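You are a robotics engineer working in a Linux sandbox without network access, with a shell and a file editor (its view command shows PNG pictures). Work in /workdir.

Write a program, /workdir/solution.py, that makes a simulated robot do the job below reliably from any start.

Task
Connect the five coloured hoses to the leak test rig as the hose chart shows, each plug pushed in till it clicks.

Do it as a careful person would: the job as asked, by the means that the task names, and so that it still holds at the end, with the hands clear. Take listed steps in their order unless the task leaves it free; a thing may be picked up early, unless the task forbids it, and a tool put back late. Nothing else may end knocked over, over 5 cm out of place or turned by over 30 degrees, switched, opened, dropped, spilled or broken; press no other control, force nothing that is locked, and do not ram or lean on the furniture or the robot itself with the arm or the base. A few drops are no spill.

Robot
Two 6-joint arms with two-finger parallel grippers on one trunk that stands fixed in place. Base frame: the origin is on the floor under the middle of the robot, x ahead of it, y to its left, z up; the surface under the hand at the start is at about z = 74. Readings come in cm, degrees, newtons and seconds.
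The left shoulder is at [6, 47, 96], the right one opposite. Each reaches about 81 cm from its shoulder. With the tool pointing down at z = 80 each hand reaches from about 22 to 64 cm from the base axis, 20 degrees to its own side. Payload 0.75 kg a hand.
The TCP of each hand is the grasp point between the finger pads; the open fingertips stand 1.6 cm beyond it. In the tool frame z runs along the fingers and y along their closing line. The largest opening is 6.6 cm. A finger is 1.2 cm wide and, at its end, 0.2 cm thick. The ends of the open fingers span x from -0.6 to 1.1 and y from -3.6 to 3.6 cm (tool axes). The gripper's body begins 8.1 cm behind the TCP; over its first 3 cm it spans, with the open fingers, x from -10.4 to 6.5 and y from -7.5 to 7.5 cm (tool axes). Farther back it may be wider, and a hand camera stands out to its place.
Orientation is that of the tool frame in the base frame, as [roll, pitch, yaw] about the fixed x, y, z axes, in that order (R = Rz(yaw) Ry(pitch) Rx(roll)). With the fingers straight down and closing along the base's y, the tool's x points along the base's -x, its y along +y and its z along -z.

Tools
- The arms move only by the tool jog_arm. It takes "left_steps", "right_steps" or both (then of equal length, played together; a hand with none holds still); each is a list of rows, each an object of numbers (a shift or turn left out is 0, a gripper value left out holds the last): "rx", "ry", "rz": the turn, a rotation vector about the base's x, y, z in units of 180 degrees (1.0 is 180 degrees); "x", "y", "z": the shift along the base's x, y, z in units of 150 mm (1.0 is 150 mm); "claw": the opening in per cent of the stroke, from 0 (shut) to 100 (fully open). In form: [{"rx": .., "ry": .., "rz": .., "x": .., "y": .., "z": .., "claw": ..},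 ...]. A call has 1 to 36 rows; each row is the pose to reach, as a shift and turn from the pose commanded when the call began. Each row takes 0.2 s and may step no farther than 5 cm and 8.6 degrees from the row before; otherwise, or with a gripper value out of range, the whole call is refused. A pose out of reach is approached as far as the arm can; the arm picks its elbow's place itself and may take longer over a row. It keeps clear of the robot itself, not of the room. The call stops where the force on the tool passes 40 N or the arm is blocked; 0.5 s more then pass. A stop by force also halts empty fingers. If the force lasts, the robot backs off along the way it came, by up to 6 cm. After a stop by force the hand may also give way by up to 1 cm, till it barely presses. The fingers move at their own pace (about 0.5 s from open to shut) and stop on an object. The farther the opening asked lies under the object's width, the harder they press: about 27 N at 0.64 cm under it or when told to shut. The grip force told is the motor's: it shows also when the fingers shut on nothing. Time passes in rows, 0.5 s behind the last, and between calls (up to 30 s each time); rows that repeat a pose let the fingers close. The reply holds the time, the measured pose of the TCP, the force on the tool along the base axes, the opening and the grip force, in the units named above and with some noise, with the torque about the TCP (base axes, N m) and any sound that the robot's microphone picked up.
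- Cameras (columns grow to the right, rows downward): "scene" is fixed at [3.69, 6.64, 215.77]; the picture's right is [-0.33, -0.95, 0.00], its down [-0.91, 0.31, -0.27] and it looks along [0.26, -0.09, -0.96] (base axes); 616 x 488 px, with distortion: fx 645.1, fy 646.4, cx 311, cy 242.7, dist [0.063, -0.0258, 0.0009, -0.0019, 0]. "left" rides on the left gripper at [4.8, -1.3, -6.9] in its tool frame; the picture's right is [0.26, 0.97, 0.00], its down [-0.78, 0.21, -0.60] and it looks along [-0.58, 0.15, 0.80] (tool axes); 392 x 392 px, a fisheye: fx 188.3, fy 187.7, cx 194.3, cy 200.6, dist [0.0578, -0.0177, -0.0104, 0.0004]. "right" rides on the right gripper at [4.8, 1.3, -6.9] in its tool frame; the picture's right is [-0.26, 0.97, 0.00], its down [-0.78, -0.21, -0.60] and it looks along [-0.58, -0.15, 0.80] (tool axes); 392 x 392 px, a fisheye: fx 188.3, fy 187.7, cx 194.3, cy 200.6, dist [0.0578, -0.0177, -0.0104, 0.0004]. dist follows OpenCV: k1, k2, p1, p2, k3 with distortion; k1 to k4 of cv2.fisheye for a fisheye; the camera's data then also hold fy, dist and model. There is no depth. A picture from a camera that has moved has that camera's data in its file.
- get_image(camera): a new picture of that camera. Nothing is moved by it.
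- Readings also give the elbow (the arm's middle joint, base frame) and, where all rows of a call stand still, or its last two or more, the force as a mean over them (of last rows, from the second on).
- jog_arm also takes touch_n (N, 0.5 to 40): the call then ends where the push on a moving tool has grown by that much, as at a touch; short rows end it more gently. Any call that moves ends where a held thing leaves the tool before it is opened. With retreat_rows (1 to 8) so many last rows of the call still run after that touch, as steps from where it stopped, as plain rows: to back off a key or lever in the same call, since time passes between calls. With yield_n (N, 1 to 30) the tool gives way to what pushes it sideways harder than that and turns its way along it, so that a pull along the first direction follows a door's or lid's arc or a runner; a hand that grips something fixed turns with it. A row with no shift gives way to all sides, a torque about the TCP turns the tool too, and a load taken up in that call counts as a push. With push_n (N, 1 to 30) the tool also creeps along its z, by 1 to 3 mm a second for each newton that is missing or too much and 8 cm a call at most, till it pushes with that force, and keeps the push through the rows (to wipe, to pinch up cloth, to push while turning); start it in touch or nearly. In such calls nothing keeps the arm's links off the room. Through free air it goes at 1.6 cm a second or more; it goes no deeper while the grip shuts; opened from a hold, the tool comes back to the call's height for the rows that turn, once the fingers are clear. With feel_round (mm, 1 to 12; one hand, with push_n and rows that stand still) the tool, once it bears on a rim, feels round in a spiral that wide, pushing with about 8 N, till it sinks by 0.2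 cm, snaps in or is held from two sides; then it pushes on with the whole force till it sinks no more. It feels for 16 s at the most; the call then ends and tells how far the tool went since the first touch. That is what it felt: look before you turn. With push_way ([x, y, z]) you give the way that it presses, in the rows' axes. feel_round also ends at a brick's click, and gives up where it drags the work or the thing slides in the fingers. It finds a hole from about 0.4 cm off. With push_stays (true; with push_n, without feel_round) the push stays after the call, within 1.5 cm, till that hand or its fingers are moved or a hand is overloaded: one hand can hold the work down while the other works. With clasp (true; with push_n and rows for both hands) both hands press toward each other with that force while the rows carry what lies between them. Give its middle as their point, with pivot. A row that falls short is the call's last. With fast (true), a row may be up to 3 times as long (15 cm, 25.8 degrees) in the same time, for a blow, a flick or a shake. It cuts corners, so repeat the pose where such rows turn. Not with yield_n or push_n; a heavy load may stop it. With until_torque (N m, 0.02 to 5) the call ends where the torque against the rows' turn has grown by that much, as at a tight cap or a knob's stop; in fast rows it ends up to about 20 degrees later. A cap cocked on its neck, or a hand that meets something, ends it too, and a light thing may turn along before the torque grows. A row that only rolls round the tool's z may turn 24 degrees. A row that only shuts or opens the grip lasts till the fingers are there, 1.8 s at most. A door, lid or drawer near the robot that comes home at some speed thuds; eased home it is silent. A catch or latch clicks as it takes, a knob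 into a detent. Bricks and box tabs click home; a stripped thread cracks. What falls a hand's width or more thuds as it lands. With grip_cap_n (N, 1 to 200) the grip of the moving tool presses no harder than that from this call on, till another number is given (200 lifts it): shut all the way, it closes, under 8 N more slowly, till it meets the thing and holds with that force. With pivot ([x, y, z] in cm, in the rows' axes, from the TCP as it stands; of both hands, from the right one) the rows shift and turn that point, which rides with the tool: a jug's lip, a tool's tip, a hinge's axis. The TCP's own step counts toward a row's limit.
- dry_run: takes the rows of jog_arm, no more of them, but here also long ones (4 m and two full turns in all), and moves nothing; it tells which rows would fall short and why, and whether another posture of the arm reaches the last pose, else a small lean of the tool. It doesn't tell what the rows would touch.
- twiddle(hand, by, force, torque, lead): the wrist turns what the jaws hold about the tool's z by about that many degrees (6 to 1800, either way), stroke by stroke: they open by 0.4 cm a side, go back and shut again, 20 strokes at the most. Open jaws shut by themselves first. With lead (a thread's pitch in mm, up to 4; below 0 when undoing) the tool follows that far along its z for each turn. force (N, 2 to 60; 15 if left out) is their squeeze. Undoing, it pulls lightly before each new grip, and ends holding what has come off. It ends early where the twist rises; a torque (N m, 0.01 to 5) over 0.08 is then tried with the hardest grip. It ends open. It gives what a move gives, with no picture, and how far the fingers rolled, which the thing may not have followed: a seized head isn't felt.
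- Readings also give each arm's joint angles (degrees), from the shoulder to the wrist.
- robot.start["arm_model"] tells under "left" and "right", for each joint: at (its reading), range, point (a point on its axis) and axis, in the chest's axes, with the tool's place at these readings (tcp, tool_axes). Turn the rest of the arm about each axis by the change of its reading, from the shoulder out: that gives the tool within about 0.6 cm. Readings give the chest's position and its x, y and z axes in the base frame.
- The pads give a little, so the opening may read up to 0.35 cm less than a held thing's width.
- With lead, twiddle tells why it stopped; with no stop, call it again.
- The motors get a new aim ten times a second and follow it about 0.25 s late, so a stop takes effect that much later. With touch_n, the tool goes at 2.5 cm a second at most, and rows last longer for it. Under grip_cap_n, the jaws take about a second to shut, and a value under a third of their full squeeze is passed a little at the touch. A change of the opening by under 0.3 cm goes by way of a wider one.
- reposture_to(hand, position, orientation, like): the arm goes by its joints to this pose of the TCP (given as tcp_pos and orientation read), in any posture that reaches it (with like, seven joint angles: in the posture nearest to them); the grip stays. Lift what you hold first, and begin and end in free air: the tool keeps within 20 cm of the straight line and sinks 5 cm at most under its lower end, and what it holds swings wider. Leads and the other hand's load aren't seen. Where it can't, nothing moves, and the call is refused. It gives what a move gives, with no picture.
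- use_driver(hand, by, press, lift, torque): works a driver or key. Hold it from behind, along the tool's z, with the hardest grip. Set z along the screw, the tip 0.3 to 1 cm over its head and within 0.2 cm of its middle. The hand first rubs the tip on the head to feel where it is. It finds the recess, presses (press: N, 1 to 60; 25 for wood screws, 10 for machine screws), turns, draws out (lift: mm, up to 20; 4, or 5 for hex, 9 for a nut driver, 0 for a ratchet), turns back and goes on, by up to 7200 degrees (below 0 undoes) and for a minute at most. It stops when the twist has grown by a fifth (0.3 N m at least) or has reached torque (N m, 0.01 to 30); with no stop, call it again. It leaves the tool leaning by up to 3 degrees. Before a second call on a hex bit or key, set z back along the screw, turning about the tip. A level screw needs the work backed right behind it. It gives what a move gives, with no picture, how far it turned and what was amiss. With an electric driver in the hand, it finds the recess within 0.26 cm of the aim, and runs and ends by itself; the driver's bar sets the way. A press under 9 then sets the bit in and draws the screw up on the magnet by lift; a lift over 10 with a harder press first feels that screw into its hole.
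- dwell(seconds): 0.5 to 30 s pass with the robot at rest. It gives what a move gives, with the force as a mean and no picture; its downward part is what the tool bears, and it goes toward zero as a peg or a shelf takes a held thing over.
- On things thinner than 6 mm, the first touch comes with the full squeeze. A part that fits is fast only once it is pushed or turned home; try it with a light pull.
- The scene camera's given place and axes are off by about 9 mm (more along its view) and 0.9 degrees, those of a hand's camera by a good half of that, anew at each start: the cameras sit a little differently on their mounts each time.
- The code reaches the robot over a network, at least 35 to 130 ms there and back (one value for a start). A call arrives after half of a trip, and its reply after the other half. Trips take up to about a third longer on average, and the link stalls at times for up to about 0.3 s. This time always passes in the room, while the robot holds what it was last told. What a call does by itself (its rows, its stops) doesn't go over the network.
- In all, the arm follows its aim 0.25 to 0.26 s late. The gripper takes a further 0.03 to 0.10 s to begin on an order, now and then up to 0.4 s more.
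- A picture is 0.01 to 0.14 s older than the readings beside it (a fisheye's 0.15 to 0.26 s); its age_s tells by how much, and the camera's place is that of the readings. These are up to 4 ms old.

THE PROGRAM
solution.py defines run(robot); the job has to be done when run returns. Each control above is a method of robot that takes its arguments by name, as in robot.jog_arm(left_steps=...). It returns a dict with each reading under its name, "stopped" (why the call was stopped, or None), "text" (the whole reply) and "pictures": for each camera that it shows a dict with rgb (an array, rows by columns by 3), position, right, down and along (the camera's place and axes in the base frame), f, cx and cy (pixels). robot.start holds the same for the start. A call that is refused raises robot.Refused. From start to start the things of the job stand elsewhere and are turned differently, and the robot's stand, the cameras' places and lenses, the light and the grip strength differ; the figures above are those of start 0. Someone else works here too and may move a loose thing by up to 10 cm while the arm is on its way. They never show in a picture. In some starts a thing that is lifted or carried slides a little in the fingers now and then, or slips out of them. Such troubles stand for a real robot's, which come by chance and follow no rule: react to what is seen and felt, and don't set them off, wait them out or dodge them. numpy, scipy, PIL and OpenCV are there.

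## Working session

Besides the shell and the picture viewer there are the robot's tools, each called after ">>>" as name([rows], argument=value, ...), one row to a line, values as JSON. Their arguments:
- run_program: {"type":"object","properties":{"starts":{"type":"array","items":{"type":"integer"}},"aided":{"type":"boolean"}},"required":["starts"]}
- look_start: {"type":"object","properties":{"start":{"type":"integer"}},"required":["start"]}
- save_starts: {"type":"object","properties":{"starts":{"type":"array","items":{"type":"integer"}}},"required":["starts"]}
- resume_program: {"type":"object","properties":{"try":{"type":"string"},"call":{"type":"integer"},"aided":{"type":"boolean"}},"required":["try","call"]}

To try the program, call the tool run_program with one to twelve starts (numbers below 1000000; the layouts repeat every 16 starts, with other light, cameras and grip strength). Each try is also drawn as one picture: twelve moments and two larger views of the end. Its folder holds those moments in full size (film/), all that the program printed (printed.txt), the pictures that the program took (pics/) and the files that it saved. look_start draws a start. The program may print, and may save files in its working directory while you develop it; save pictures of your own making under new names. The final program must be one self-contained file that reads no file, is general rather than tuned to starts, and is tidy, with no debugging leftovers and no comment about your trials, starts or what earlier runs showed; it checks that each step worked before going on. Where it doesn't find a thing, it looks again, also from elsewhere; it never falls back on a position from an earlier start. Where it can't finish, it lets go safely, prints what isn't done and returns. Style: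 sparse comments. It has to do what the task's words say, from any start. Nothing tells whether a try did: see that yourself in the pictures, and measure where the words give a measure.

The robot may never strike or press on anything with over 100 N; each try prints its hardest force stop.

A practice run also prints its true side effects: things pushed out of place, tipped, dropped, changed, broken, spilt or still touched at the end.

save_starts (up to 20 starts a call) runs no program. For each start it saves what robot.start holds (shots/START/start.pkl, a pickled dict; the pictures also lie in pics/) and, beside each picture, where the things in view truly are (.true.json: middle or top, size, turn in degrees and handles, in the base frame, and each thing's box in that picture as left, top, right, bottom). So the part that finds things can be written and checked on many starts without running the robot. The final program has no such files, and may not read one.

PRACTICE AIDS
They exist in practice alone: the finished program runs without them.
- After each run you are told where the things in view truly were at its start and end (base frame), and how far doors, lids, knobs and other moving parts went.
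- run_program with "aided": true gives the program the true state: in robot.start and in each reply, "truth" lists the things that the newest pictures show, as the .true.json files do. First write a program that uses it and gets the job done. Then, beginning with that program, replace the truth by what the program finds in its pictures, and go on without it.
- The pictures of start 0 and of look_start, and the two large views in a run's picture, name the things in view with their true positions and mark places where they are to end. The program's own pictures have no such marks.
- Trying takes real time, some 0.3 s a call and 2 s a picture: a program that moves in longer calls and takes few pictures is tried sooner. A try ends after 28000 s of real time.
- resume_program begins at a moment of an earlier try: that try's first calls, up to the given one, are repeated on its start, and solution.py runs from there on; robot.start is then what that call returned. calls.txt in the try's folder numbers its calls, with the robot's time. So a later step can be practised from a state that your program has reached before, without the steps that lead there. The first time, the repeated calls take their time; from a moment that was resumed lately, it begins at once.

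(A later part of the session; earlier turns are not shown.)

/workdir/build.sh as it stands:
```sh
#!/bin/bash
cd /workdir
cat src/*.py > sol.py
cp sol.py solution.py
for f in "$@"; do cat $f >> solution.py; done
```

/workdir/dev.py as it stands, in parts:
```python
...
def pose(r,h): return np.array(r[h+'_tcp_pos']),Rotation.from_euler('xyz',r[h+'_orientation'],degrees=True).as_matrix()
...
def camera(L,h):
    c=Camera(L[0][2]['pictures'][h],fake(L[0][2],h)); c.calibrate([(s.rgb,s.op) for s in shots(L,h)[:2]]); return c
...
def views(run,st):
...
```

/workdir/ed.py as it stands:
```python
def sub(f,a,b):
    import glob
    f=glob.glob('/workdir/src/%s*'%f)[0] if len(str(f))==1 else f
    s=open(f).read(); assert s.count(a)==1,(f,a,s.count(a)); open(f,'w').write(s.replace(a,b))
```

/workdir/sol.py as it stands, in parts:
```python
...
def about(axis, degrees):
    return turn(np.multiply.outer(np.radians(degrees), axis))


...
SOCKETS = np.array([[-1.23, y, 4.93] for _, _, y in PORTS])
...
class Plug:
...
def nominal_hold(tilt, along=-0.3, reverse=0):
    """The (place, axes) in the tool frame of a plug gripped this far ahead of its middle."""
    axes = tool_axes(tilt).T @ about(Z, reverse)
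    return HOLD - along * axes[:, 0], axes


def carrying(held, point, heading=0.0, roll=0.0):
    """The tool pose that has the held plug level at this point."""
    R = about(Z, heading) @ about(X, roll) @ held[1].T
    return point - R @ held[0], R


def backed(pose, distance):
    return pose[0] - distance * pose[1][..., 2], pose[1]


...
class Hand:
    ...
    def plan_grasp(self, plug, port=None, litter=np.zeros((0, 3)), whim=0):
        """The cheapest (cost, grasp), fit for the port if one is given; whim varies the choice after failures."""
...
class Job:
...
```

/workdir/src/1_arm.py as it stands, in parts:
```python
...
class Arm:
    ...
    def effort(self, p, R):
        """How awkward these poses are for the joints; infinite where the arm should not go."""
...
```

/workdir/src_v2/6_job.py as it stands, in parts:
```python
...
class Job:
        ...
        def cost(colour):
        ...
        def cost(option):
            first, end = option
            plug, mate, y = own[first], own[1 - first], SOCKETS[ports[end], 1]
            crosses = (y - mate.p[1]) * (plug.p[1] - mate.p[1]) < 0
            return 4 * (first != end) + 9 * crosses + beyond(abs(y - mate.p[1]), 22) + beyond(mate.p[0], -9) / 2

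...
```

View /workdir/v/a.png

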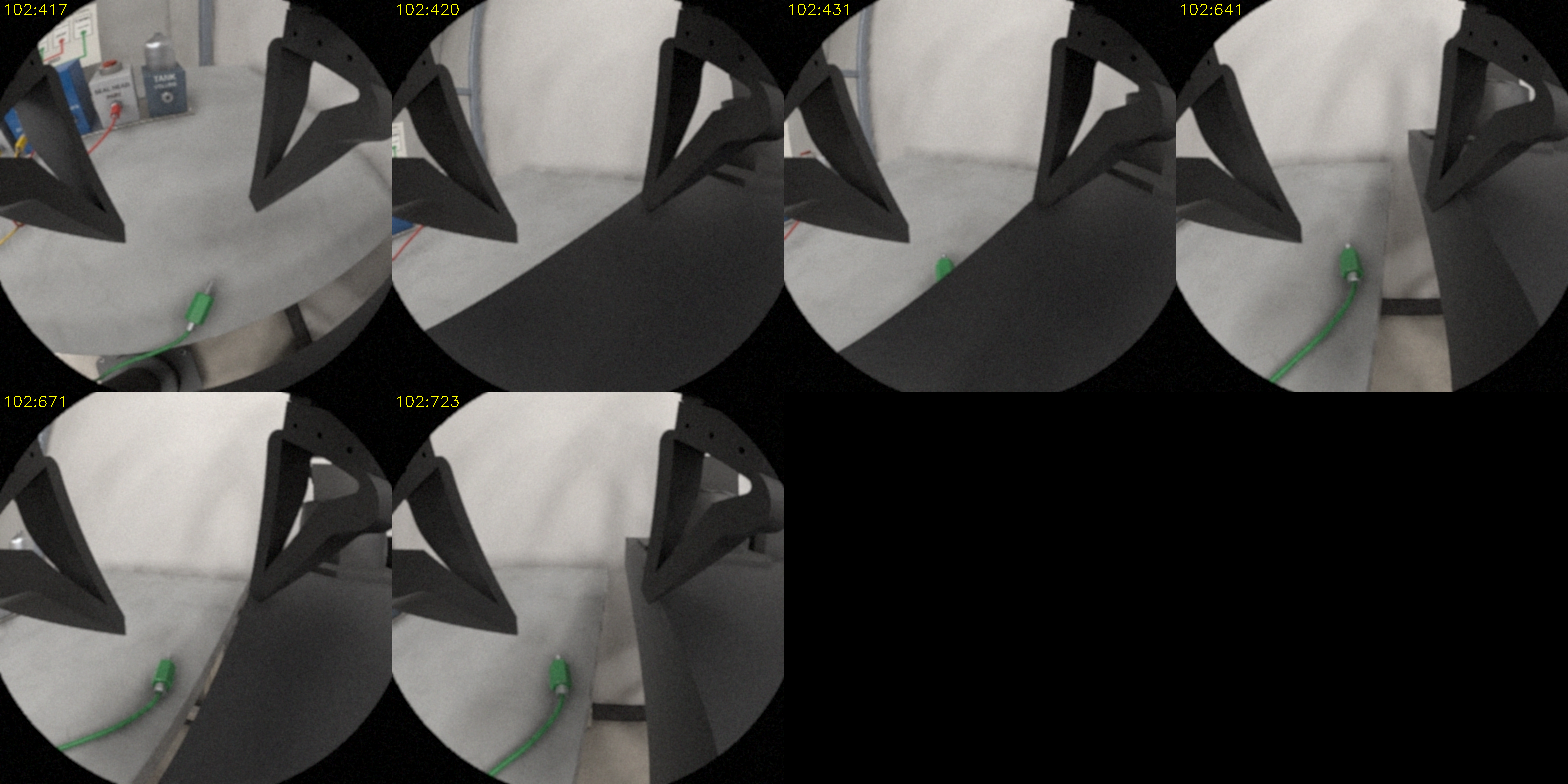

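```bash
cd /workdir && python - <<'E'
from ed import sub
sub(5,'''        if port is None:
            cost += abs(tilt - 15) / 20''','''        cost[np.isinf(self.effort(*backed((p, R), 8)))] = np.inf
        if port is None:
            cost += abs(tilt - 15) / 20''')
E
./build.sh trace.py; cat > t45.py <<'E'
from dev import *
L,V=views(14,102)
class R:
    start=L[0][2]
    class Refused(Exception): pass
J=Job(R()); J.chart="black blue black blue yellow yellow red green red green".split()
for h in J.hands: v=[v for v in V.values() if v.h==h.side][1]; h.origin=v.org0; h.camera.place=v.camera.place
print(h.origin)
for x in (-35,-32,-28,-24):
  for y in (-31,-5):
    for hd in (-130,-70,-40,0,60):
        pl=Plug('green',np.array([x,y,.8,0,0,hd]),1); o=[]
        for goal in (9,None):
            c,g=h.plan_grasp(pl,goal); o+=['%.1f'%c,None if g is None else Rotation.from_matrix(g.pose[1]@about(Y,180)).as_euler('ZXY',degrees=True).round()]
        print(x,y,hd,*o)
for port in (0,4,9,1):
  for h in J.hands:
    for tilt in (20,30,40):
      way=1 if port<5 else -1
      print(port,h.side,tilt,[[ '%.1f'%h.effort(*carrying(nominal_hold(tilt),np.array([x,SOCKETS[port,1]+way*e,z]),way*hd)) for e in (12,8,4)] for x,z,hd in ((-19,8,40),(-16,7,55))])
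E
python t45.py
```

```text
[57.88  0.98 74.  ]
-35 -31 -130 3.9 [-115.  -12.  -35.] 1.3 [-115.  -12.  -15.]
-35 -31 -70 5.0 [-85. -12. -30.] 0.7 [110.  12. -15.]
-35 -31 -40 16.2 [-70. -24. -30.] 1.4 [140.   0. -35.]
-35 -31 0 inf None 1.7 [180.  12. -30.]
-35 -31 60 6.9 [ 90.  12. -30.] 0.8 [-120.  -12.  -15.]
-35 -5 -130 inf None 1.8 [50. 12. -0.]
-35 -5 -70 inf None 0.7 [110.  12. -15.]
-35 -5 -40 inf None 1.4 [140.   0. -35.]
-35 -5 0 inf None 1.0 [180.   0. -30.]
-35 -5 60 6.6 [ 90.  12. -30.] 2.7 [75. 12. -0.]
-32 -31 -130 3.9 [-115.  -12.  -35.] 0.7 [-130.  -12.  -15.]
-32 -31 -70 3.3 [-85.   0. -30.] 0.0 [110.   0. -15.]
-32 -31 -40 5.7 [-70. -12. -30.] 0.3 [140.   0. -20.]
-32 -31 0 19.0 [-30. -24. -25.] 0.2 [180.   0. -20.]
-32 -31 60 5.2 [ 75.  12. -30.] 0.7 [-120.  -12.  -15.]
-32 -5 -130 inf None 0.5 [50.  0. -8.]
-32 -5 -70 9.7 [-85.   0. -20.] 0.0 [110.   0. -15.]
-32 -5 -40 11.8 [-40. -12. -20.] 0.3 [140.   0. -20.]
-32 -5 0 30.0 [ 30.  24. -20.] 0.2 [180.   0. -20.]
-32 -5 60 5.1 [ 75.  12. -30.] 0.7 [ 75.   0. -15.]
-28 -31 -130 3.9 [-115.  -12.  -35.] 0.7 [-130.  -12.  -15.]
-28 -31 -70 2.6 [-70.   0. -35.] 0.0 [-70.   0. -15.]
-28 -31 -40 3.4 [-40. -12. -30.] 0.0 [-40.   0. -15.]
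-28 -31 0 6.5 [-15. -12. -25.] 0.0 [180.   0. -15.]
-28 -31 60 5.0 [ 75.  12. -30.] 0.6 [-105.    0.  -15.]
-28 -5 -130 inf None 0.0 [ 50.   0. -15.]
-28 -5 -70 4.9 [-55.   0. -30.] 0.0 [110.   0. -15.]
-28 -5 -40 4.8 [-55.   0. -30.] 0.0 [-40.   0. -15.]
-28 -5 0 6.2 [ -0.   0. -25.] 0.0 [ -0.   0. -15.]
-28 -5 60 4.7 [ 75.  12. -30.] 0.0 [ 60.   0. -15.]
-24 -31 -130 3.3 [-130.  -12.  -35.] 0.4 [50.  0. -8.]
-24 -31 -70 2.6 [-70.   0. -35.] 0.0 [110.   0. -15.]
-24 -31 -40 2.6 [-40.   0. -35.] 0.0 [-40.   0. -15.]
-24 -31 0 3.3 [-15.   0. -30.] 0.0 [180.   0. -15.]
-24 -31 60 4.8 [ 60.  12. -30.] 0.3 [-120.    0.   -8.]
-24 -5 -130 inf None 0.0 [ 50.   0. -15.]
-24 -5 -70 4.0 [-55.  12. -30.] 0.0 [110.   0. -15.]
-24 -5 -40 2.7 [-40.   0. -30.] 0.0 [-40.   0. -15.]
-24 -5 0 2.7 [ -0.   0. -30.] 0.1 [180.   0. -15.]
-24 -5 60 4.4 [ 75.  12. -30.] 0.0 [ 60.   0. -15.]
0 left 20 [['0.0', '0.0', '0.0'], ['0.0', '0.0', '0.0']]
0 left 30 [['0.0', '0.0', '0.0'], ['0.0', '0.0', '0.0']]
0 left 40 [['0.0', '0.0', '0.0'], ['0.0', '0.0', '0.0']]
0 right 20 [['inf', 'inf', 'inf'], ['inf', 'inf', 'inf']]
0 right 30 [['inf', 'inf', 'inf'], ['inf', 'inf', 'inf']]
0 right 40 [['inf', 'inf', 'inf'], ['inf', 'inf', 'inf']]
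4 left 20 [['0.0', '0.0', '0.0'], ['0.0', '0.0', '0.0']]
4 left 30 [['0.0', '0.0', '0.0'], ['0.0', '0.0', '0.0']]
4 left 40 [['0.0', '0.0', '0.0'], ['0.0', '0.0', '0.4']]
4 right 20 [['inf', 'inf', '0.9'], ['inf', 'inf', '2.4']]
4 right 30 [['inf', '1.4', '0.0'], ['inf', '2.3', '0.0']]
4 right 40 [['2.7', '0.0', '0.0'], ['3.1', '0.0', '0.1']]
9 left 20 [['inf', 'inf', 'inf'], ['inf', 'inf', 'inf']]
9 left 30 [['inf', 'inf', 'inf'], ['inf', 'inf', 'inf']]
9 left 40 [['inf', 'inf', 'inf'], ['inf', 'inf', 'inf']]
9 right 20 [['0.0', '0.0', '0.0'], ['0.0', '0.0', '0.0']]
9 right 30 [['0.0', '0.0', '0.0'], ['0.0', '0.0', '0.0']]
9 right 40 [['0.0', '0.0', '0.0'], ['0.0', '0.0', '0.0']]
1 left 20 [['0.0', '0.0', '0.0'], ['0.0', '0.0', '0.0']]
1 left 30 [['0.0', '0.0', '0.0'], ['0.0', '0.0', '0.0']]
1 left 40 [['0.0', '0.0', '0.0'], ['0.0', '0.0', '0.0']]
1 right 20 [['inf', 'inf', 'inf'], ['inf', 'inf', 'inf']]
1 right 30 [['inf', 'inf', 'inf'], ['inf', 'inf', 'inf']]
1 right 40 [['inf', 'inf', 'inf'], ['inf', 'inf', 'inf']]
```

```bash
cd /workdir && python mock.py 2>&1 | tail -20
```

```text
overview 10 cpu 4.0 sim 3.8
blue
[-10.12  30.93   0.79  -4.33   0.09  23.65] 3
connect None cpu 29.0 sim 36.2
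[-18.43  14.92  12.99] [-17.09 -33.02  21.27]
connect None cpu 32.6 sim 42.0
plantug (np.float64(0.333333333333335), <sol.Grasp object at 0x7fa7f03794f0>, 3.7) cpu 0.5 sim 0.0
[-12.27  35.82   0.79   0.55  -0.21  23.08] [-15.68  34.37   1.66]
tug Failed('the blue hose was not gripped well') cpu 3.5 sim 11.0
check <sol.View object at 0x7fa7ef925980> cpu 10.5 sim 27.5
burd True cpu 12.9 sim 3.7
rec None cpu 0.0 sim 3.4
search Failed('a red plug was not found') cpu 70.1 sim 39.7
```

>>> run_program(starts=[102,112,113,114,115,117,118,119,120,121,123,125], aided=true)

```text
start 102: the program ran to its end; ended at 619 s after 455 calls; force stops 0; side effects: none; picture: runs/015_start102/film.png
truly, at the start (base frame, cm): black hose middle [28.6, 2.1, 74.3]; black hose plug middle [37.9, 10.9, 74.8], turned -63.0 degrees; black hose plug middle [40.3, 6.7, 74.8], turned -57.0 degrees; blue hose middle [31.4, 22.5, 74.3]; blue hose plug middle [42.2, 29.5, 74.8], turned -69.0 degrees; blue hose plug middle [44.1, 24.5, 74.8], turned -69.0 degrees; yellow hose middle [33.3, -18.3, 74.4]; yellow hose plug middle [45.4, -14.4, 74.8], turned -91.0 degrees; yellow hose plug middle [46.1, -19.8, 74.8], turned -84.0 degrees; red hose middle [30.8, -21.2, 74.6]; red hose plug middle [42.7, -25.5, 74.8], turned -118.0 degrees; red hose plug middle [40.3, -29.9, 74.8], turned -121.0 degrees; green hose middle [37.5, 4.9, 74.4]; green hose plug middle [49.1, 10.2, 74.8], turned -77.0 degrees; green hose plug middle [50.2, 5.0, 74.8], turned -77.0 degrees
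truly, at the end (base frame, cm): black hose middle [44.4, 20.3, 76.8]; black hose plug middle [54.6, 33.5, 79.0], turned -90.0 degrees; black hose plug middle [54.6, 14.5, 79.0], turned -89.0 degrees; blue hose middle [43.5, 14.7, 76.6]; blue hose plug middle [54.7, 24.0, 79.0], turned -90.0 degrees; blue hose plug middle [54.7, 9.0, 79.0], turned -90.0 degrees; yellow hose middle [44.2, -5.4, 76.5]; yellow hose plug middle [54.6, 3.4, 79.0], turned -88.0 degrees; yellow hose plug middle [54.7, -4.5, 79.0], turned -89.0 degrees; red hose middle [44.1, -13.3, 76.8]; red hose plug middle [54.6, -10.0, 79.0], turned -91.0 degrees; red hose plug middle [54.7, -24.5, 79.0], turned -90.0 degrees; green hose middle [43.2, -24.3, 76.5]; green hose plug middle [54.7, -15.5, 79.0], turned -89.0 degrees; green hose plug middle [54.7, -33.7, 79.0], turned -90.0 degrees; hose chart middle [80.0, 5.4, 87.5], turned -89.0 degrees
the left arm stopped: stopped in row 2 (left hand): the held thing left the tool; the commanded pose is now the measured one
All five hoses are connected.
real 1335 cpu 118

start 112: the program ran to its end; ended at 559 s after 423 calls; force stops 0; side effects: none; picture: runs/015_start112/film.png
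truly, at the start (base frame, cm): black hose middle [28.4, 10.9, 74.4]; black hose plug middle [40.6, 7.2, 74.8], turned -120.0 degrees; black hose plug middle [37.8, 2.0, 74.8], turned -122.0 degrees; blue hose middle [34.2, 23.3, 74.3]; blue hose plug middle [44.6, 30.7, 74.8], turned -67.0 degrees; blue hose plug middle [46.8, 25.8, 74.8], turned -67.0 degrees; yellow hose middle [35.8, -15.9, 74.3]; yellow hose plug middle [48.7, -15.8, 74.8], turned -102.0 degrees; yellow hose plug middle [47.5, -21.1, 74.8], turned -102.0 degrees; red hose middle [38.3, -37.7, 74.3]; red hose plug middle [50.7, -34.5, 74.8], turned -88.0 degrees; red hose plug middle [50.9, -39.9, 74.8], turned -88.0 degrees; green hose middle [35.1, 3.6, 74.3]; green hose plug middle [47.9, 3.6, 74.8], turned -103.0 degrees; green hose plug middle [46.7, -1.6, 74.8], turned -104.0 degrees
truly, at the end (base frame, cm): black hose middle [43.4, 18.2, 76.5]; black hose plug middle [54.7, 28.5, 79.0], turned -90.0 degrees; black hose plug middle [54.7, 9.5, 79.0], turned -90.0 degrees; blue hose middle [43.7, 14.8, 76.6]; blue hose plug middle [54.7, 19.0, 79.0], turned -91.0 degrees; blue hose plug middle [54.6, 4.0, 79.0], turned -92.0 degrees; yellow hose middle [42.5, -5.9, 76.5]; yellow hose plug middle [54.6, -1.5, 79.0], turned -90.0 degrees; yellow hose plug middle [54.7, -9.5, 79.0], turned -89.0 degrees; red hose middle [43.3, -24.4, 76.7]; red hose plug middle [54.6, -15.0, 79.0], turned -89.0 degrees; red hose plug middle [54.7, -29.5, 79.0], turned -90.0 degrees; green hose middle [43.2, -28.5, 76.6]; green hose plug middle [54.6, -20.5, 79.0], turned -90.0 degrees; green hose plug middle [54.7, -38.7, 79.0], turned -90.0 degrees; hose chart middle [79.1, -0.4, 87.5], turned -88.0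 degrees
All five hoses are connected.
real 1184 cpu 101

start 113: the program ran to its end; ended at 718 s after 521 calls; force stops 0; side effects: none; picture: runs/015_start113/film.png
truly, at the start (base frame, cm): black hose middle [34.4, -0.3, 74.4]; black hose plug middle [44.2, 8.1, 74.8], turned -60.0 degrees; black hose plug middle [46.6, 3.4, 74.8], turned -65.0 degrees; blue hose middle [35.4, 26.6, 74.3]; blue hose plug middle [47.7, 22.8, 74.8], turned -119.0 degrees; blue hose plug middle [45.0, 18.1, 74.8], turned -119.0 degrees; yellow hose middle [33.5, -24.7, 74.3]; yellow hose plug middle [45.8, -21.1, 74.8], turned -86.0 degrees; yellow hose plug middle [46.2, -26.5, 74.8], turned -86.0 degrees; red hose middle [29.8, -37.8, 74.3]; red hose plug middle [42.6, -38.2, 74.8], turned -104.0 degrees; red hose plug middle [41.3, -43.4, 74.8], turned -104.0 degrees; green hose middle [39.4, 0.8, 74.4]; green hose plug middle [51.5, -3.5, 74.8], turned -122.0 degrees; green hose plug middle [48.6, -8.1, 74.8], turned -119.0 degrees
truly, at the end (base frame, cm): black hose middle [43.5, 12.4, 76.5]; black hose plug middle [54.7, 23.4, 79.0], turned -89.0 degrees; black hose plug middle [54.6, 4.4, 79.0], turned -89.0 degrees; blue hose middle [43.3, 8.6, 76.5]; blue hose plug middle [54.7, 14.0, 79.0], turned -90.0 degrees; blue hose plug middle [54.7, -1.0, 79.0], turned -92.0 degrees; yellow hose middle [42.8, -10.1, 76.3]; yellow hose plug middle [54.6, -6.5, 79.0], turned -90.0 degrees; yellow hose plug middle [54.7, -14.5, 79.0], turned -90.0 degrees; red hose middle [42.8, -27.4, 76.5]; red hose plug middle [54.7, -20.0, 79.0], turned -90.0 degrees; red hose plug middle [54.7, -34.5, 79.0], turned -90.0 degrees; green hose middle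 [43.1, -34.6, 76.7]; green hose plug middle [54.7, -25.5, 79.0], turned -90.0 degrees; hose chart middle [79.3, -7.1, 87.5], turned -93.0 degrees
the black plug is no longer there
the black plug is no longer there
All five hoses are connected.
real 1653 cpu 135

start 114: the program ran to its end; ended at 694 s after 521 calls; force stops 0; side effects: none; picture: runs/015_start114/film.png
truly, at the start (base frame, cm): black hose middle [37.4, 13.4, 74.5]; black hose plug middle [47.8, 19.1, 74.8], turned -83.0 degrees; black hose plug middle [51.3, 13.0, 74.8], turned -84.0 degrees; blue hose middle [28.0, 23.9, 74.3]; blue hose plug middle [37.4, 32.6, 74.8], turned -60.0 degrees; blue hose plug middle [40.1, 27.9, 74.8], turned -60.0 degrees; yellow hose middle [37.9, -14.6, 74.3]; yellow hose plug middle [48.5, -7.3, 74.8], turned -68.0 degrees; yellow hose plug middle [50.5, -12.3, 74.8], turned -68.0 degrees; red hose middle [31.5, -24.5, 74.3]; red hose plug middle [44.2, -22.5, 74.8], turned -93.0 degrees; red hose plug middle [43.9, -27.9, 74.8], turned -93.0 degrees; green hose middle [39.6, 9.7, 74.3]; green hose plug middle [50.9, 3.8, 74.8], turned -128.0 degrees; green hose plug middle [47.5, -0.4, 74.8], turned -130.0 degrees
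truly, at the end (base frame, cm): black hose middle [43.5, 27.8, 76.7]; black hose plug middle [54.7, 38.5, 79.0], turned -90.0 degrees; black hose plug middle [54.7, 19.5, 79.0], turned -90.0 degrees; blue hose middle [44.1, 24.7, 76.1]; blue hose plug middle [54.7, 29.0, 79.0], turned -90.0 degrees; blue hose plug middle [54.6, 14.0, 79.0], turned -91.0 degrees; yellow hose middle [42.5, 4.5, 76.6]; yellow hose plug middle [54.7, 8.5, 79.0], turned -91.0 degrees; yellow hose plug middle [54.7, 0.5, 79.0], turned -90.0 degrees; red hose middle [42.9, -12.4, 76.5]; red hose plug middle [54.7, -5.0, 79.0], turned -90.0 degrees; red hose plug middle [54.7, -19.5, 79.0], turned -89.0 degrees; green hose middle [43.1, -19.8, 76.7]; green hose plug middle [54.7, -10.5, 79.0], turned -90.0 degrees; green hose plug middle [54.7, -28.7, 79.0], turned -89.0 degrees; hose chart middle [77.9, 6.4, 87.5], turned -91.0 degrees
the black plug was not gripped well
All five hoses are connected.
real 1481 cpu 134

start 115: the program ran to its end; ended at 551 s after 420 calls; force stops 1, the hardest at 40 N; side effects: none; picture: runs/015_start115/film.png
truly, at the start (base frame, cm): black hose middle [39.6, 8.4, 74.5]; black hose plug middle [49.8, 16.6, 74.8], turned -64.0 degrees; black hose plug middle [51.5, 11.6, 74.8], turned -66.0 degrees; blue hose middle [38.1, 22.9, 74.3]; blue hose plug middle [47.8, 31.2, 74.8], turned -62.0 degrees; blue hose plug middle [50.4, 26.4, 74.8], turned -62.0 degrees; yellow hose middle [36.4, -13.3, 74.3]; yellow hose plug middle [49.2, -13.5, 74.8], turned -103.0 degrees; yellow hose plug middle [47.9, -18.8, 74.8], turned -103.0 degrees; red hose middle [37.5, -33.1, 74.3]; red hose plug middle [49.6, -28.9, 74.8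], turned -83.0 degrees; red hose plug middle [50.3, -34.2, 74.8], turned -83.0 degrees; green hose middle [36.6, -0.1, 74.4]; green hose plug middle [49.6, 1.5, 74.8], turned -90.0 degrees; green hose plug middle [48.4, -3.4, 74.8], turned -94.0 degrees
truly, at the end (base frame, cm): black hose middle [43.4, 23.2, 76.6]; black hose plug middle [54.7, 33.5, 79.0], turned -90.0 degrees; black hose plug middle [54.7, 14.5, 79.0], turned -89.0 degrees; blue hose middle [43.1, 17.1, 76.3]; blue hose plug middle [54.7, 24.0, 79.0], turned -90.0 degrees; blue hose plug middle [54.7, 9.0, 79.0], turned -90.0 degrees; yellow hose middle [42.5, -0.3, 76.6]; yellow hose plug middle [54.6, 3.5, 79.0], turned -89.0 degrees; yellow hose plug middle [54.7, -4.5, 79.0], turned -90.0 degrees; red hose middle [43.3, -19.2, 76.6]; red hose plug middle [54.7, -10.0, 79.0], turned -89.0 degrees; red hose plug middle [54.7, -24.5, 79.0], turned -90.0 degrees; green hose middle [43.3, -23.5, 76.5]; green hose plug middle [54.7, -15.5, 79.0], turned -90.0 degrees; green hose plug middle [54.7, -33.7, 79.0], turned -90.0 degrees; hose chart middle [79.1, -2.3, 87.5], turned -94.0 degrees
All five hoses are connected.
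real 1182 cpu 102

start 117: the program ran to its end; ended at 530 s after 397 calls; force stops 0; side effects: none; picture: runs/015_start117/film.png
truly, at the start (base frame, cm): black hose middle [37.3, 22.6, 74.3]; black hose plug middle [49.8, 20.0, 74.8], turned -114.0 degrees; black hose plug middle [47.6, 15.1, 74.8], turned -114.0 degrees; blue hose middle [27.6, 25.7, 74.4]; blue hose plug middle [39.8, 28.8, 74.8], turned -91.0 degrees; blue hose plug middle [40.5, 22.9, 74.8], turned -88.0 degrees; yellow hose middle [28.4, -15.1, 74.3]; yellow hose plug middle [40.0, -9.8, 74.8], turned -78.0 degrees; yellow hose plug middle [41.2, -15.1, 74.8], turned -78.0 degrees; red hose middle [34.4, -30.7, 74.3]; red hose plug middle [46.7, -27.1, 74.8], turned -86.0 degrees; red hose plug middle [47.1, -32.5, 74.8], turned -86.0 degrees; green hose middle [34.6, 7.8, 74.3]; green hose plug middle [47.4, 8.2, 74.8], turned -100.0 degrees; green hose plug middle [46.4, 2.9, 74.8], turned -100.0 degrees
truly, at the end (base frame, cm): black hose middle [43.4, 23.2, 76.6]; black hose plug middle [54.7, 33.5, 79.0], turned -90.0 degrees; black hose plug middle [54.7, 14.5, 79.0], turned -91.0 degrees; blue hose middle [43.8, 19.7, 76.7]; blue hose plug middle [54.7, 24.0, 79.0], turned -90.0 degrees; blue hose plug middle [54.7, 9.0, 79.0], turned -90.0 degrees; yellow hose middle [42.5, -0.2, 76.6]; yellow hose plug middle [54.7, 3.5, 79.0], turned -90.0 degrees; yellow hose plug middle [54.7, -4.5, 79.0], turned -89.0 degrees; red hose middle [42.9, -17.4, 76.4]; red hose plug middle [54.7, -10.0, 79.0], turned -90.0 degrees; red hose plug middle [54.7, -24.5, 79.0], turned -89.0 degrees; green hose middle [43.1, -24.7, 76.7]; green hose plug middle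 [54.6, -15.5, 79.0], turned -90.0 degrees; green hose plug middle [54.7, -33.7, 79.0], turned -90.0 degrees; hose chart middle [78.7, -6.1, 87.5], turned -89.0 degrees
All five hoses are connected.
real 1160 cpu 98

start 118: the program ran to its end; ended at 587 s after 444 calls; force stops 0; side effects: none; picture: runs/015_start118/film.png
truly, at the start (base frame, cm): black hose middle [28.6, 2.1, 74.3]; black hose plug middle [37.9, 10.9, 74.8], turned -63.0 degrees; black hose plug middle [40.3, 6.7, 74.8], turned -57.0 degrees; blue hose middle [31.4, 22.5, 74.3]; blue hose plug middle [42.2, 29.5, 74.8], turned -69.0 degrees; blue hose plug middle [44.1, 24.5, 74.8], turned -69.0 degrees; yellow hose middle [33.3, -18.3, 74.4]; yellow hose plug middle [45.4, -14.4, 74.8], turned -91.0 degrees; yellow hose plug middle [46.1, -19.8, 74.8], turned -84.0 degrees; red hose middle [30.8, -21.2, 74.6]; red hose plug middle [42.7, -25.5, 74.8], turned -118.0 degrees; red hose plug middle [40.3, -29.9, 74.8], turned -121.0 degrees; green hose middle [37.5, 4.9, 74.4]; green hose plug middle [49.1, 10.2, 74.8], turned -77.0 degrees; green hose plug middle [50.2, 5.0, 74.8], turned -77.0 degrees
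truly, at the end (base frame, cm): black hose middle [43.7, 21.8, 76.6]; black hose plug middle [54.7, 33.5, 79.0], turned -90.0 degrees; black hose plug middle [54.7, 14.5, 79.0], turned -89.0 degrees; blue hose middle [43.0, 17.7, 76.6]; blue hose plug middle [54.7, 24.0, 79.0], turned -90.0 degrees; blue hose plug middle [54.7, 9.0, 79.0], turned -90.0 degrees; yellow hose middle [44.2, -5.3, 76.5]; yellow hose plug middle [54.7, 3.5, 79.0], turned -89.0 degrees; yellow hose plug middle [54.7, -4.5, 79.0], turned -90.0 degrees; red hose middle [44.0, -13.3, 76.8]; red hose plug middle [54.6, -10.0, 79.0], turned -91.0 degrees; red hose plug middle [54.7, -24.5, 79.0], turned -90.0 degrees; green hose middle [43.1, -24.6, 76.5]; green hose plug middle [54.6, -15.5, 79.0], turned -89.0 degrees; green hose plug middle [54.7, -33.7, 79.0], turned -90.0 degrees; hose chart middle [80.0, 5.4, 87.5], turned -89.0 degrees
the right arm stopped: stopped in row 7 (right hand): the held thing left the tool; the commanded pose is now the measured one
the right arm stopped: stopped in row 5 (right hand): the held thing left the tool; the commanded pose is now the measured one
All five hoses are connected.
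real 1282 cpu 110

start 119: the program ran to its end; ended at 658 s after 504 calls; force stops 0; side effects: none; picture: runs/015_start119/film.png
truly, at the start (base frame, cm): black hose middle [32.6, 9.3, 74.4]; black hose plug middle [45.1, 12.1, 74.8], turned -90.0 degrees; black hose plug middle [45.0, 6.6, 74.8], turned -90.0 degrees; blue hose middle [38.5, 14.6, 74.3]; blue hose plug middle [47.8, 23.3, 74.8], turned -59.0 degrees; blue hose plug middle [50.6, 18.7, 74.8], turned -59.0 degrees; yellow hose middle [30.1, -8.8, 74.4]; yellow hose plug middle [43.3, -9.8, 74.8], turned -100.0 degrees; yellow hose plug middle [41.3, -13.5, 74.8], turned -98.0 degrees; red hose middle [36.7, -29.7, 74.3]; red hose plug middle [48.7, -25.4, 74.8], turned -82.0 degrees; red hose plug middle [49.4, -30.8, 74.8], turned -82.0 degrees; green hose middle [38.6, -3.5, 74.3]; green hose plug middle [50.7, 0.8, 74.8], turned -82.0 degrees; green hose plug middle [51.2, -4.6, 74.8], turned -82.0 degrees
truly, at the end (base frame, cm): black hose middle [43.2, 24.0, 76.6]; black hose plug middle [54.7, 33.5, 79.0], turned -89.0 degrees; black hose plug middle [54.7, 14.5, 79.0], turned -90.0 degrees; blue hose middle [42.9, 16.6, 76.5]; blue hose plug middle [54.7, 24.0, 79.0], turned -90.0 degrees; blue hose plug middle [54.7, 9.0, 79.0], turned -90.0 degrees; yellow hose middle [43.3, -3.4, 76.3]; yellow hose plug middle [54.7, 3.5, 79.0], turned -89.0 degrees; yellow hose plug middle [54.6, -4.5, 79.0], turned -90.0 degrees; red hose middle [42.8, -17.4, 76.5]; red hose plug middle [54.7, -10.0, 79.0], turned -89.0 degrees; red hose plug middle [54.7, -24.5, 79.0], turned -90.0 degrees; green hose middle [43.5, -23.8, 76.1]; green hose plug middle [54.7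, -15.5, 79.0], turned -90.0 degrees; hose chart middle [80.0, 5.1, 87.5], turned -91.0 degrees
All five hoses are connected.
real 1440 cpu 122

start 120: the program ran to its end; ended at 658 s after 484 calls; force stops 0; side effects: none; picture: runs/015_start120/film.png
truly, at the start (base frame, cm): black hose middle [35.8, 15.2, 74.3]; black hose plug middle [47.9, 19.4, 74.8], turned -83.0 degrees; black hose plug middle [48.6, 14.0, 74.8], turned -83.0 degrees; blue hose middle [31.9, 36.0, 74.3]; blue hose plug middle [43.7, 41.1, 74.8], turned -79.0 degrees; blue hose plug middle [44.7, 35.8, 74.8], turned -79.0 degrees; yellow hose middle [32.4, -10.0, 74.4]; yellow hose plug middle [45.3, -9.3, 74.8], turned -94.0 degrees; yellow hose plug middle [44.3, -14.4, 74.8], turned -99.0 degrees; red hose middle [38.4, -27.5, 74.3]; red hose plug middle [51.0, -25.2, 74.8], turned -92.0 degrees; red hose plug middle [50.8, -30.6, 74.8], turned -92.0 degrees; green hose middle [33.7, -6.0, 74.5]; green hose plug middle [43.7, 2.1, 74.8], turned -66.0 degrees; green hose plug middle [46.0, -2.7, 74.8], turned -64.0 degrees
truly, at the end (base frame, cm): black hose middle [44.3, 26.8, 76.7]; black hose plug middle [54.7, 38.5, 79.0], turned -90.0 degrees; black hose plug middle [54.7, 19.5, 79.0], turned -90.0 degrees; blue hose middle [42.9, 22.6, 76.5]; blue hose plug middle [54.6, 29.0, 79.0], turned -90.0 degrees; blue hose plug middle [54.6, 14.0, 79.0], turned -91.0 degrees; yellow hose middle [45.0, -1.3, 78.4]; yellow hose plug middle [54.6, 8.5, 79.0], turned -89.0 degrees; yellow hose plug middle [54.7, 0.5, 79.0], turned -90.0 degrees; red hose middle [42.9, -12.7, 76.2]; red hose plug middle [54.6, -5.0, 79.0], turned -89.0 degrees; red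 hose plug middle [54.7, -19.5, 79.0], turned -89.0 degrees; green hose middle [47.5, -16.1, 77.5]; green hose plug middle [54.7, -10.5, 79.0], turned 89.0 degrees; green hose plug middle [54.7, -28.7, 79.0], turned 90.0 degrees; hose chart middle [78.8, 0.8, 87.5], turned -93.0 degrees
the green plug was not gripped well
the green plug was not gripped well
the green plug was not gripped well
All five hoses are connected.
real 1397 cpu 117

start 121: the program ran to its end; ended at 620 s after 484 calls; force stops 0; side effects: none; picture: runs/015_start121/film.png
truly, at the start (base frame, cm): black hose middle [29.4, 16.9, 74.4]; black hose plug middle [41.1, 22.0, 74.8], turned -80.0 degrees; black hose plug middle [42.1, 16.7, 74.8], turned -79.0 degrees; blue hose middle [31.0, 35.3, 74.3]; blue hose plug middle [43.7, 36.6, 74.8], turned -97.0 degrees; blue hose plug middle [43.1, 31.2, 74.8], turned -97.0 degrees; yellow hose middle [30.8, -2.7, 74.3]; yellow hose plug middle [43.3, -5.8, 74.8], turned -116.0 degrees; yellow hose plug middle [40.9, -10.7, 74.8], turned -116.0 degrees; red hose middle [30.4, -15.0, 74.3]; red hose plug middle [43.1, -16.2, 74.8], turned -107.0 degrees; red hose plug middle [41.5, -21.3, 74.8], turned -107.0 degrees; green hose middle [28.8, 9.3, 74.3]; green hose plug middle [40.9, 5.8, 74.8], turned -114.0 degrees; green hose plug middle [38.8, 1.0, 74.8], turned -119.0 degrees; hose chart middle [74.1, 7.1, 87.5], turned -88.0 degrees
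truly, at the end (base frame, cm): black hose middle [38.4, 28.3, 76.5]; black hose plug middle [49.7, 38.5, 79.0], turned -90.0 degrees; black hose plug middle [49.7, 19.5, 78.9], turned -91.0 degrees; blue hose middle [39.2, 25.4, 76.4]; blue hose plug middle [49.7, 29.0, 79.0], turned -89.0 degrees; blue hose plug middle [49.7, 14.0, 79.0], turned -91.0 degrees; yellow hose middle [37.5, 4.3, 76.5]; yellow hose plug middle [49.7, 8.5, 79.0], turned -90.0 degrees; yellow hose plug middle [49.7, 0.5, 79.0], turned -90.0 degrees; red hose middle [37.8, -12.3, 76.5]; red hose plug middle [49.7, -5.0, 79.0], turned -89.0 degrees; red hose plug middle [49.7, -19.5, 79.0], turned -90.0 degrees; green hose middle [38.1, -19.5, 76.6]; green hose plug middle [49.7, -10.5, 79.0], turned -90.0 degrees; green hose plug middle [49.7, -28.7, 79.0], turned -90.0 degrees; hose chart middle [74.1, 7.1, 87.5], turned -88.0 degrees
the left arm stopped: stopped in row 2 (left hand): the held thing left the tool; the commanded pose is now the measured one
the right arm stopped: stopped in row 7 (right hand): the held thing left the tool; the commanded pose is now the measured one
All five hoses are connected.
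real 1310 cpu 114

start 123: the program ran to its end; ended at 530 s after 404 calls; force stops 0; side effects: none; picture: runs/015_start123/film.png
truly, at the start (base frame, cm): black hose middle [38.1, 8.2, 74.3]; black hose plug middle [51.7, 8.5, 74.8], turned -93.0 degrees; black hose plug middle [49.0, 3.9, 74.8], turned -97.0 degrees; blue hose middle [38.5, 15.9, 74.3]; blue hose plug middle [50.9, 19.3, 74.8], turned -87.0 degrees; blue hose plug middle [51.2, 13.9, 74.8], turned -87.0 degrees; yellow hose middle [34.9, -20.8, 74.3]; yellow hose plug middle [46.8, -16.1, 74.8], turned -81.0 degrees; yellow hose plug middle [47.6, -21.4, 74.8], turned -81.0 degrees; red hose middle [38.2, -35.8, 74.3]; red hose plug middle [51.0, -34.5, 74.8], turned -96.0 degrees; red hose plug middle [50.4, -39.9, 74.8], turned -96.0 degrees; green hose middle [37.6, -1.3, 74.3]; green hose plug middle [50.3, -2.1, 74.8], turned -103.0 degrees; green hose plug middle [48.9, -7.3, 74.8], turned -107.0 degrees
truly, at the end (base frame, cm): black hose middle [43.4, 18.3, 76.7]; black hose plug middle [54.7, 28.5, 79.0], turned -90.0 degrees; black hose plug middle [54.7, 9.5, 79.0], turned -90.0 degrees; blue hose middle [44.4, 15.3, 76.2]; blue hose plug middle [54.7, 19.0, 79.0], turned -90.0 degrees; blue hose plug middle [54.7, 4.0, 79.0], turned -90.0 degrees; yellow hose middle [42.5, -5.4, 76.5]; yellow hose plug middle [54.7, -1.5, 79.0], turned -90.0 degrees; yellow hose plug middle [54.7, -9.5, 79.0], turned -90.0 degrees; red hose middle [42.8, -22.4, 76.5]; red hose plug middle [54.7, -15.0, 79.0], turned -89.0 degrees; red hose plug middle [54.6, -29.5, 79.0], turned -90.0 degrees; green hose middle [43.1, -29.5, 76.6]; green hose plug middle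 [54.7, -20.5, 79.0], turned -90.0 degrees; green hose plug middle [54.6, -38.7, 79.0], turned -90.0 degrees; hose chart middle [79.2, -2.9, 87.5], turned -93.0 degrees
All five hoses are connected.
real 1127 cpu 99

start 125: the program ran to its end; ended at 743 s after 566 calls; force stops 0; side effects: none; picture: runs/015_start125/film.png
truly, at the start (base frame, cm): black hose middle [37.4, 17.0, 74.4]; black hose plug middle [49.0, 11.5, 74.8], turned -127.0 degrees; black hose plug middle [45.6, 7.2, 74.8], turned -129.0 degrees; blue hose middle [39.4, 23.6, 74.4]; blue hose plug middle [52.3, 25.5, 74.8], turned -94.0 degrees; blue hose plug middle [51.5, 20.1, 74.8], turned -94.0 degrees; yellow hose middle [26.9, -18.2, 74.5]; yellow hose plug middle [38.6, -13.6, 74.8], turned -85.0 degrees; yellow hose plug middle [39.8, -19.0, 74.9], turned -85.0 degrees; red hose middle [36.2, -24.7, 74.4]; red hose plug middle [48.5, -28.4, 74.8], turned -122.0 degrees; red hose plug middle [45.8, -33.1, 74.8], turned -118.0 degrees; green hose middle [33.5, -16.8, 74.4]; green hose plug middle [42.4, -7.6, 74.8], turned -56.0 degrees; green hose plug middle [45.3, -12.1, 74.8], turned -57.0 degrees
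truly, at the end (base frame, cm): black hose middle [43.3, 19.1, 76.5]; black hose plug middle [54.6, 28.5, 79.0], turned -90.0 degrees; black hose plug middle [54.7, 9.5, 79.0], turned -90.0 degrees; blue hose middle [42.8, 11.5, 76.6]; blue hose plug middle [54.7, 19.0, 79.0], turned -90.0 degrees; blue hose plug middle [54.7, 4.0, 79.0], turned -90.0 degrees; yellow hose middle [42.5, -5.3, 76.6]; yellow hose plug middle [54.7, -1.5, 79.0], turned -90.0 degrees; yellow hose plug middle [54.7, -9.5, 79.0], turned -89.0 degrees; red hose middle [43.6, -24.4, 76.5]; red hose plug middle [54.5, -15.0, 79.0], turned -89.0 degrees; red hose plug middle [54.7, -29.5, 79.0], turned -90.0 degrees; green hose middle [43.4, -28.9, 76.3]; green hose plug middle [54.7, -20.5, 79.0], turned -89.0 degrees; green hose plug middle [54.7, -38.7, 79.0], turned -89.0 degrees; hose chart middle [80.6, -8.0, 87.5], turned -90.0 degrees
the left arm stopped: stopped in row 2 (left hand): the held thing left the tool; the commanded pose is now the measured one
the right arm stopped: stopped in row 13 (right hand): the held thing left the tool; the commanded pose is now the measured one
the green plug was not gripped well
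the green plug was not gripped well
All five hoses are connected.
real 1586 cpu 149
```

```bash
cd /workdir; python acts.py 15 120 125 113 114 119
```

```text
start 120
15 bla (-9,14,h6) L[t30 h6 r0 a-0.3] ins0@28 OK 
47 bla (-8,9,h-51) L[t25 h-50 r0 a-0.3] ins2@60 OK 
79 yel (-12,-14,h-4) L[t30 h-18 r-12 a-0.3] ins4@93 OK 
113 yel (-13,-20,h-32) R[t30 h-31 r0 a-0.3] ins5@127 OK 
148 red (-6,-30,h-0) R[t30 h0 r0 a-0.3] ins6@162 STOP@176 OK 
186 red (-6,-36,h-45) R[t30 h-45 r0 a-0.3] ins8@199 OK 
218 blu (-12,31,h7) L[t30 h21 r0 a-0.3] draw ins3@234 OK 
253 blu (-8,41,h70) L[t30 h55 r0 a-0.3] ins1@266 OK 
284 gre (-11,-4,h-12) R[t30 h3 r0 a-0.3] draw ins9@304 OK 
324 gre (-23,0,h118) R[t30 h117 r0 a-0.3] !not gripped well 
345 gre (-24,2,h118) R[t35 h117 r0 a-0.3] !not gripped well 
366 gre (-24,2,h120) R[t30 h119 r0 a-0.3] !not gripped well 
387 gre (-24,2,h119) tug@391 
409 gre (-22,-1,h124) R[t30 h123 r0 a-0.3] ins7@425 x OK g.01 g.11 g-.06 g.09 g.11 g-.01 g-.01 g.00 g-.03 g.02 
start 125
15 blu (-5,25,h-4) L[t30 h-4 r0 a-0.3] ins3@29 SLIP@30 
39 blu (-6,26,h-1) L[t35 h-1 r0 a-0.3] ins3@53 x OK 
83 blu (-5,31,h19) L[t30 h19 r0 a-0.3] ins1@96 OK 
115 bla (-7,16,h-38) L[t30 h-38 r0 a-0.3] ins0@128 x x OK 
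170 bla (-11,12,h-50) L[t30 h-49 r0 a-0.3] BURD put@191 
200 bla (-15,14,h-54) L[t25 h-53 r0 a-0.3] ins2@221 OK 
240 yel (-18,-9,h5) R[t30 h5 r0 a-0.3] ins4@256 OK 
276 yel (-18,-17,h-43) R[t30 h-43 r0 a-0.3] ins5@294 OK 
313 red (-9,-23,h-30) R[t30 h-30 r0 a-0.3] ins6@326 OK 
345 red (-11,-28,h-28) R[t30 h-27 r0 a-0.3] ins8@358 OK 
377 gre (-12,-6,h37) R[t30 h37 r-12 a-0.3] draw ins9@399 OK 
417 gre (-14,-10,h62) R[t30 h77 r0 a-0.3] ins7@433 SLIP@434 
442 gre (-6,-11,h13) R[t35 h12 r0 a-0.3] !not gripped well 
461 gre (-6,-9,h28) R[t30 h27 r-12 a-1.0] !not gripped well 
481 gre (-3,-13,h16) tug@484 
501 gre (-10,-16,h7) R[t30 h6 r0 a-0.3] ins7@516 OK g.03 g-.01 g-.03 g-.01 g-.00 g-.03 g.16 g.00 g-.05 g-.02 
start 113
15 blu (-12,28,h-28) L[t30 h-13 r12 a-0.3] ins3@29 OK 
49 blu (-9,33,h45) L[t30 h45 r0 a-0.3] ins1@62 OK 
81 bla (-13,18,h30) L[t30 h30 r0 a-0.3] ins0@99 x OK 
129 bla (-8,10,h-11) L[t30 h-11 r0 a-0.3] ! no longer there 
144 bla (-8,10,h-11) L[t30 h-11 r0 a0.3] ! no longer there 
159 bla (-8,10,h-12) tug@163 
181 bla (-6,16,h-17) L[t25 h-16 r12 a-0.3] ins2@197 OK 
217 yel (-11,-11,h4) R[t30 h-10 r0 a-0.3] ins4@231 x x x OK 
281 yel (-11,-17,h-44) R[t30 h-43 r0 a-0.3] ins5@294 OK 
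313 red (-14,-28,h-13) R[t30 h-28 r0 a-0.3] ins6@326 OK 
345 red (-16,-34,h-62) R[t30 h-62 r0 a-0.3] ins8@358 OK 
378 gre (-9,2,h-47) R[t25 h-47 r0 a-0.3] draw ins9@399 put@402 
411 gre (-13,-10,h12) R[t25 h-2 r0 a-0.3] draw ins9@431 OK 
457 gre (-17,-3,h73) R[t25 h73 r0 a-0.3] ins7@472 OK g.02 g.01 g-.06 g-.00 g.05 g.01 g.00 g.01 g-.01 g.13 
start 114
15 blu (-17,23,h29) L[t30 h29 r0 a-0.3] ins3@28 x OK 
56 blu (-19,28,h68) L[t30 h68 r0 a-0.3] ins1@69 x OK 
98 bla (-9,14,h8) L[t30 h7 r0 a-0.3] ins0@113 OK 
133 bla (-5,7,h-36) L[t30 h-6 r0 a-1.0] !not gripped well 
154 bla (-3,7,h-38) tug@157 
174 bla (-10,3,h-57) L[t30 h-57 r-12 a-0.3] ins2@189 x OK 
226 yel (-8,-12,h24) L[t40 h-5 r-12 a-0.3] ins4@240 x OK 
270 yel (-6,-17,h-35) R[t35 h-35 r0 a-0.3] ins5@284 x x x OK 
335 red (-13,-28,h-3) R[t30 h-3 r0 a-0.3] ins6@349 x OK 
380 red (-13,-33,h-55) R[t30 h-55 r0 a-0.3] ins8@393 OK 
412 gre (-10,-6,h-41) R[t30 h-25 r12 a-0.3] draw ins9@429 OK 
449 gre (-10,-7,h52) R[t30 h51 r0 a-0.3] ins7@471 OK g-.00 g-.02 g.01 g.10 g-.03 g-.04 g-.01 g-.00 g-.02 g-.01 
start 119
15 blu (-6,19,h31) L[t30 h30 r0 a-0.3] ins3@28 x OK 
57 blu (-9,23,h30) L[t30 h29 r0 a-0.3] ins1@70 OK 
89 bla (-12,11,h17) L[t30 h17 r0 a-0.3] draw ins0@105 x OK 
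134 bla (-10,9,h-54) L[t30 h-54 r0 a-0.3] BURD put@157 
166 bla (-12,14,h-30) L[t30 h-45 r-12 a-0.3] ins2@187 OK 
206 yel (-14,-10,h-11) L[t30 h-25 r-12 a-0.3] ins4@222 x OK 
252 yel (-16,-14,h-23) R[t30 h-23 r0 a-0.3] ins5@266 OK 
286 red (-8,-25,h8) R[t30 h-7 r0 a-0.3] ins6@299 OK 
318 red (-8,-31,h-35) R[t30 h-34 r0 a-0.3] ins8@331 OK 
350 gre (-5,-4,h12) R[t35 h-2 r0 a-0.3] BURD put@373 
383 gre (-14,-7,h-11) R[t30 h18 r0 a-0.3] draw ins9@402 x OK 
431 gre (-10,-5,h56) R[t30 h55 r0 a-0.3] ins7@453 OK g-.04 g.01 g.04 g-.01 g-.01 g.03 g-.03 g.01 g.00 g.01 
```

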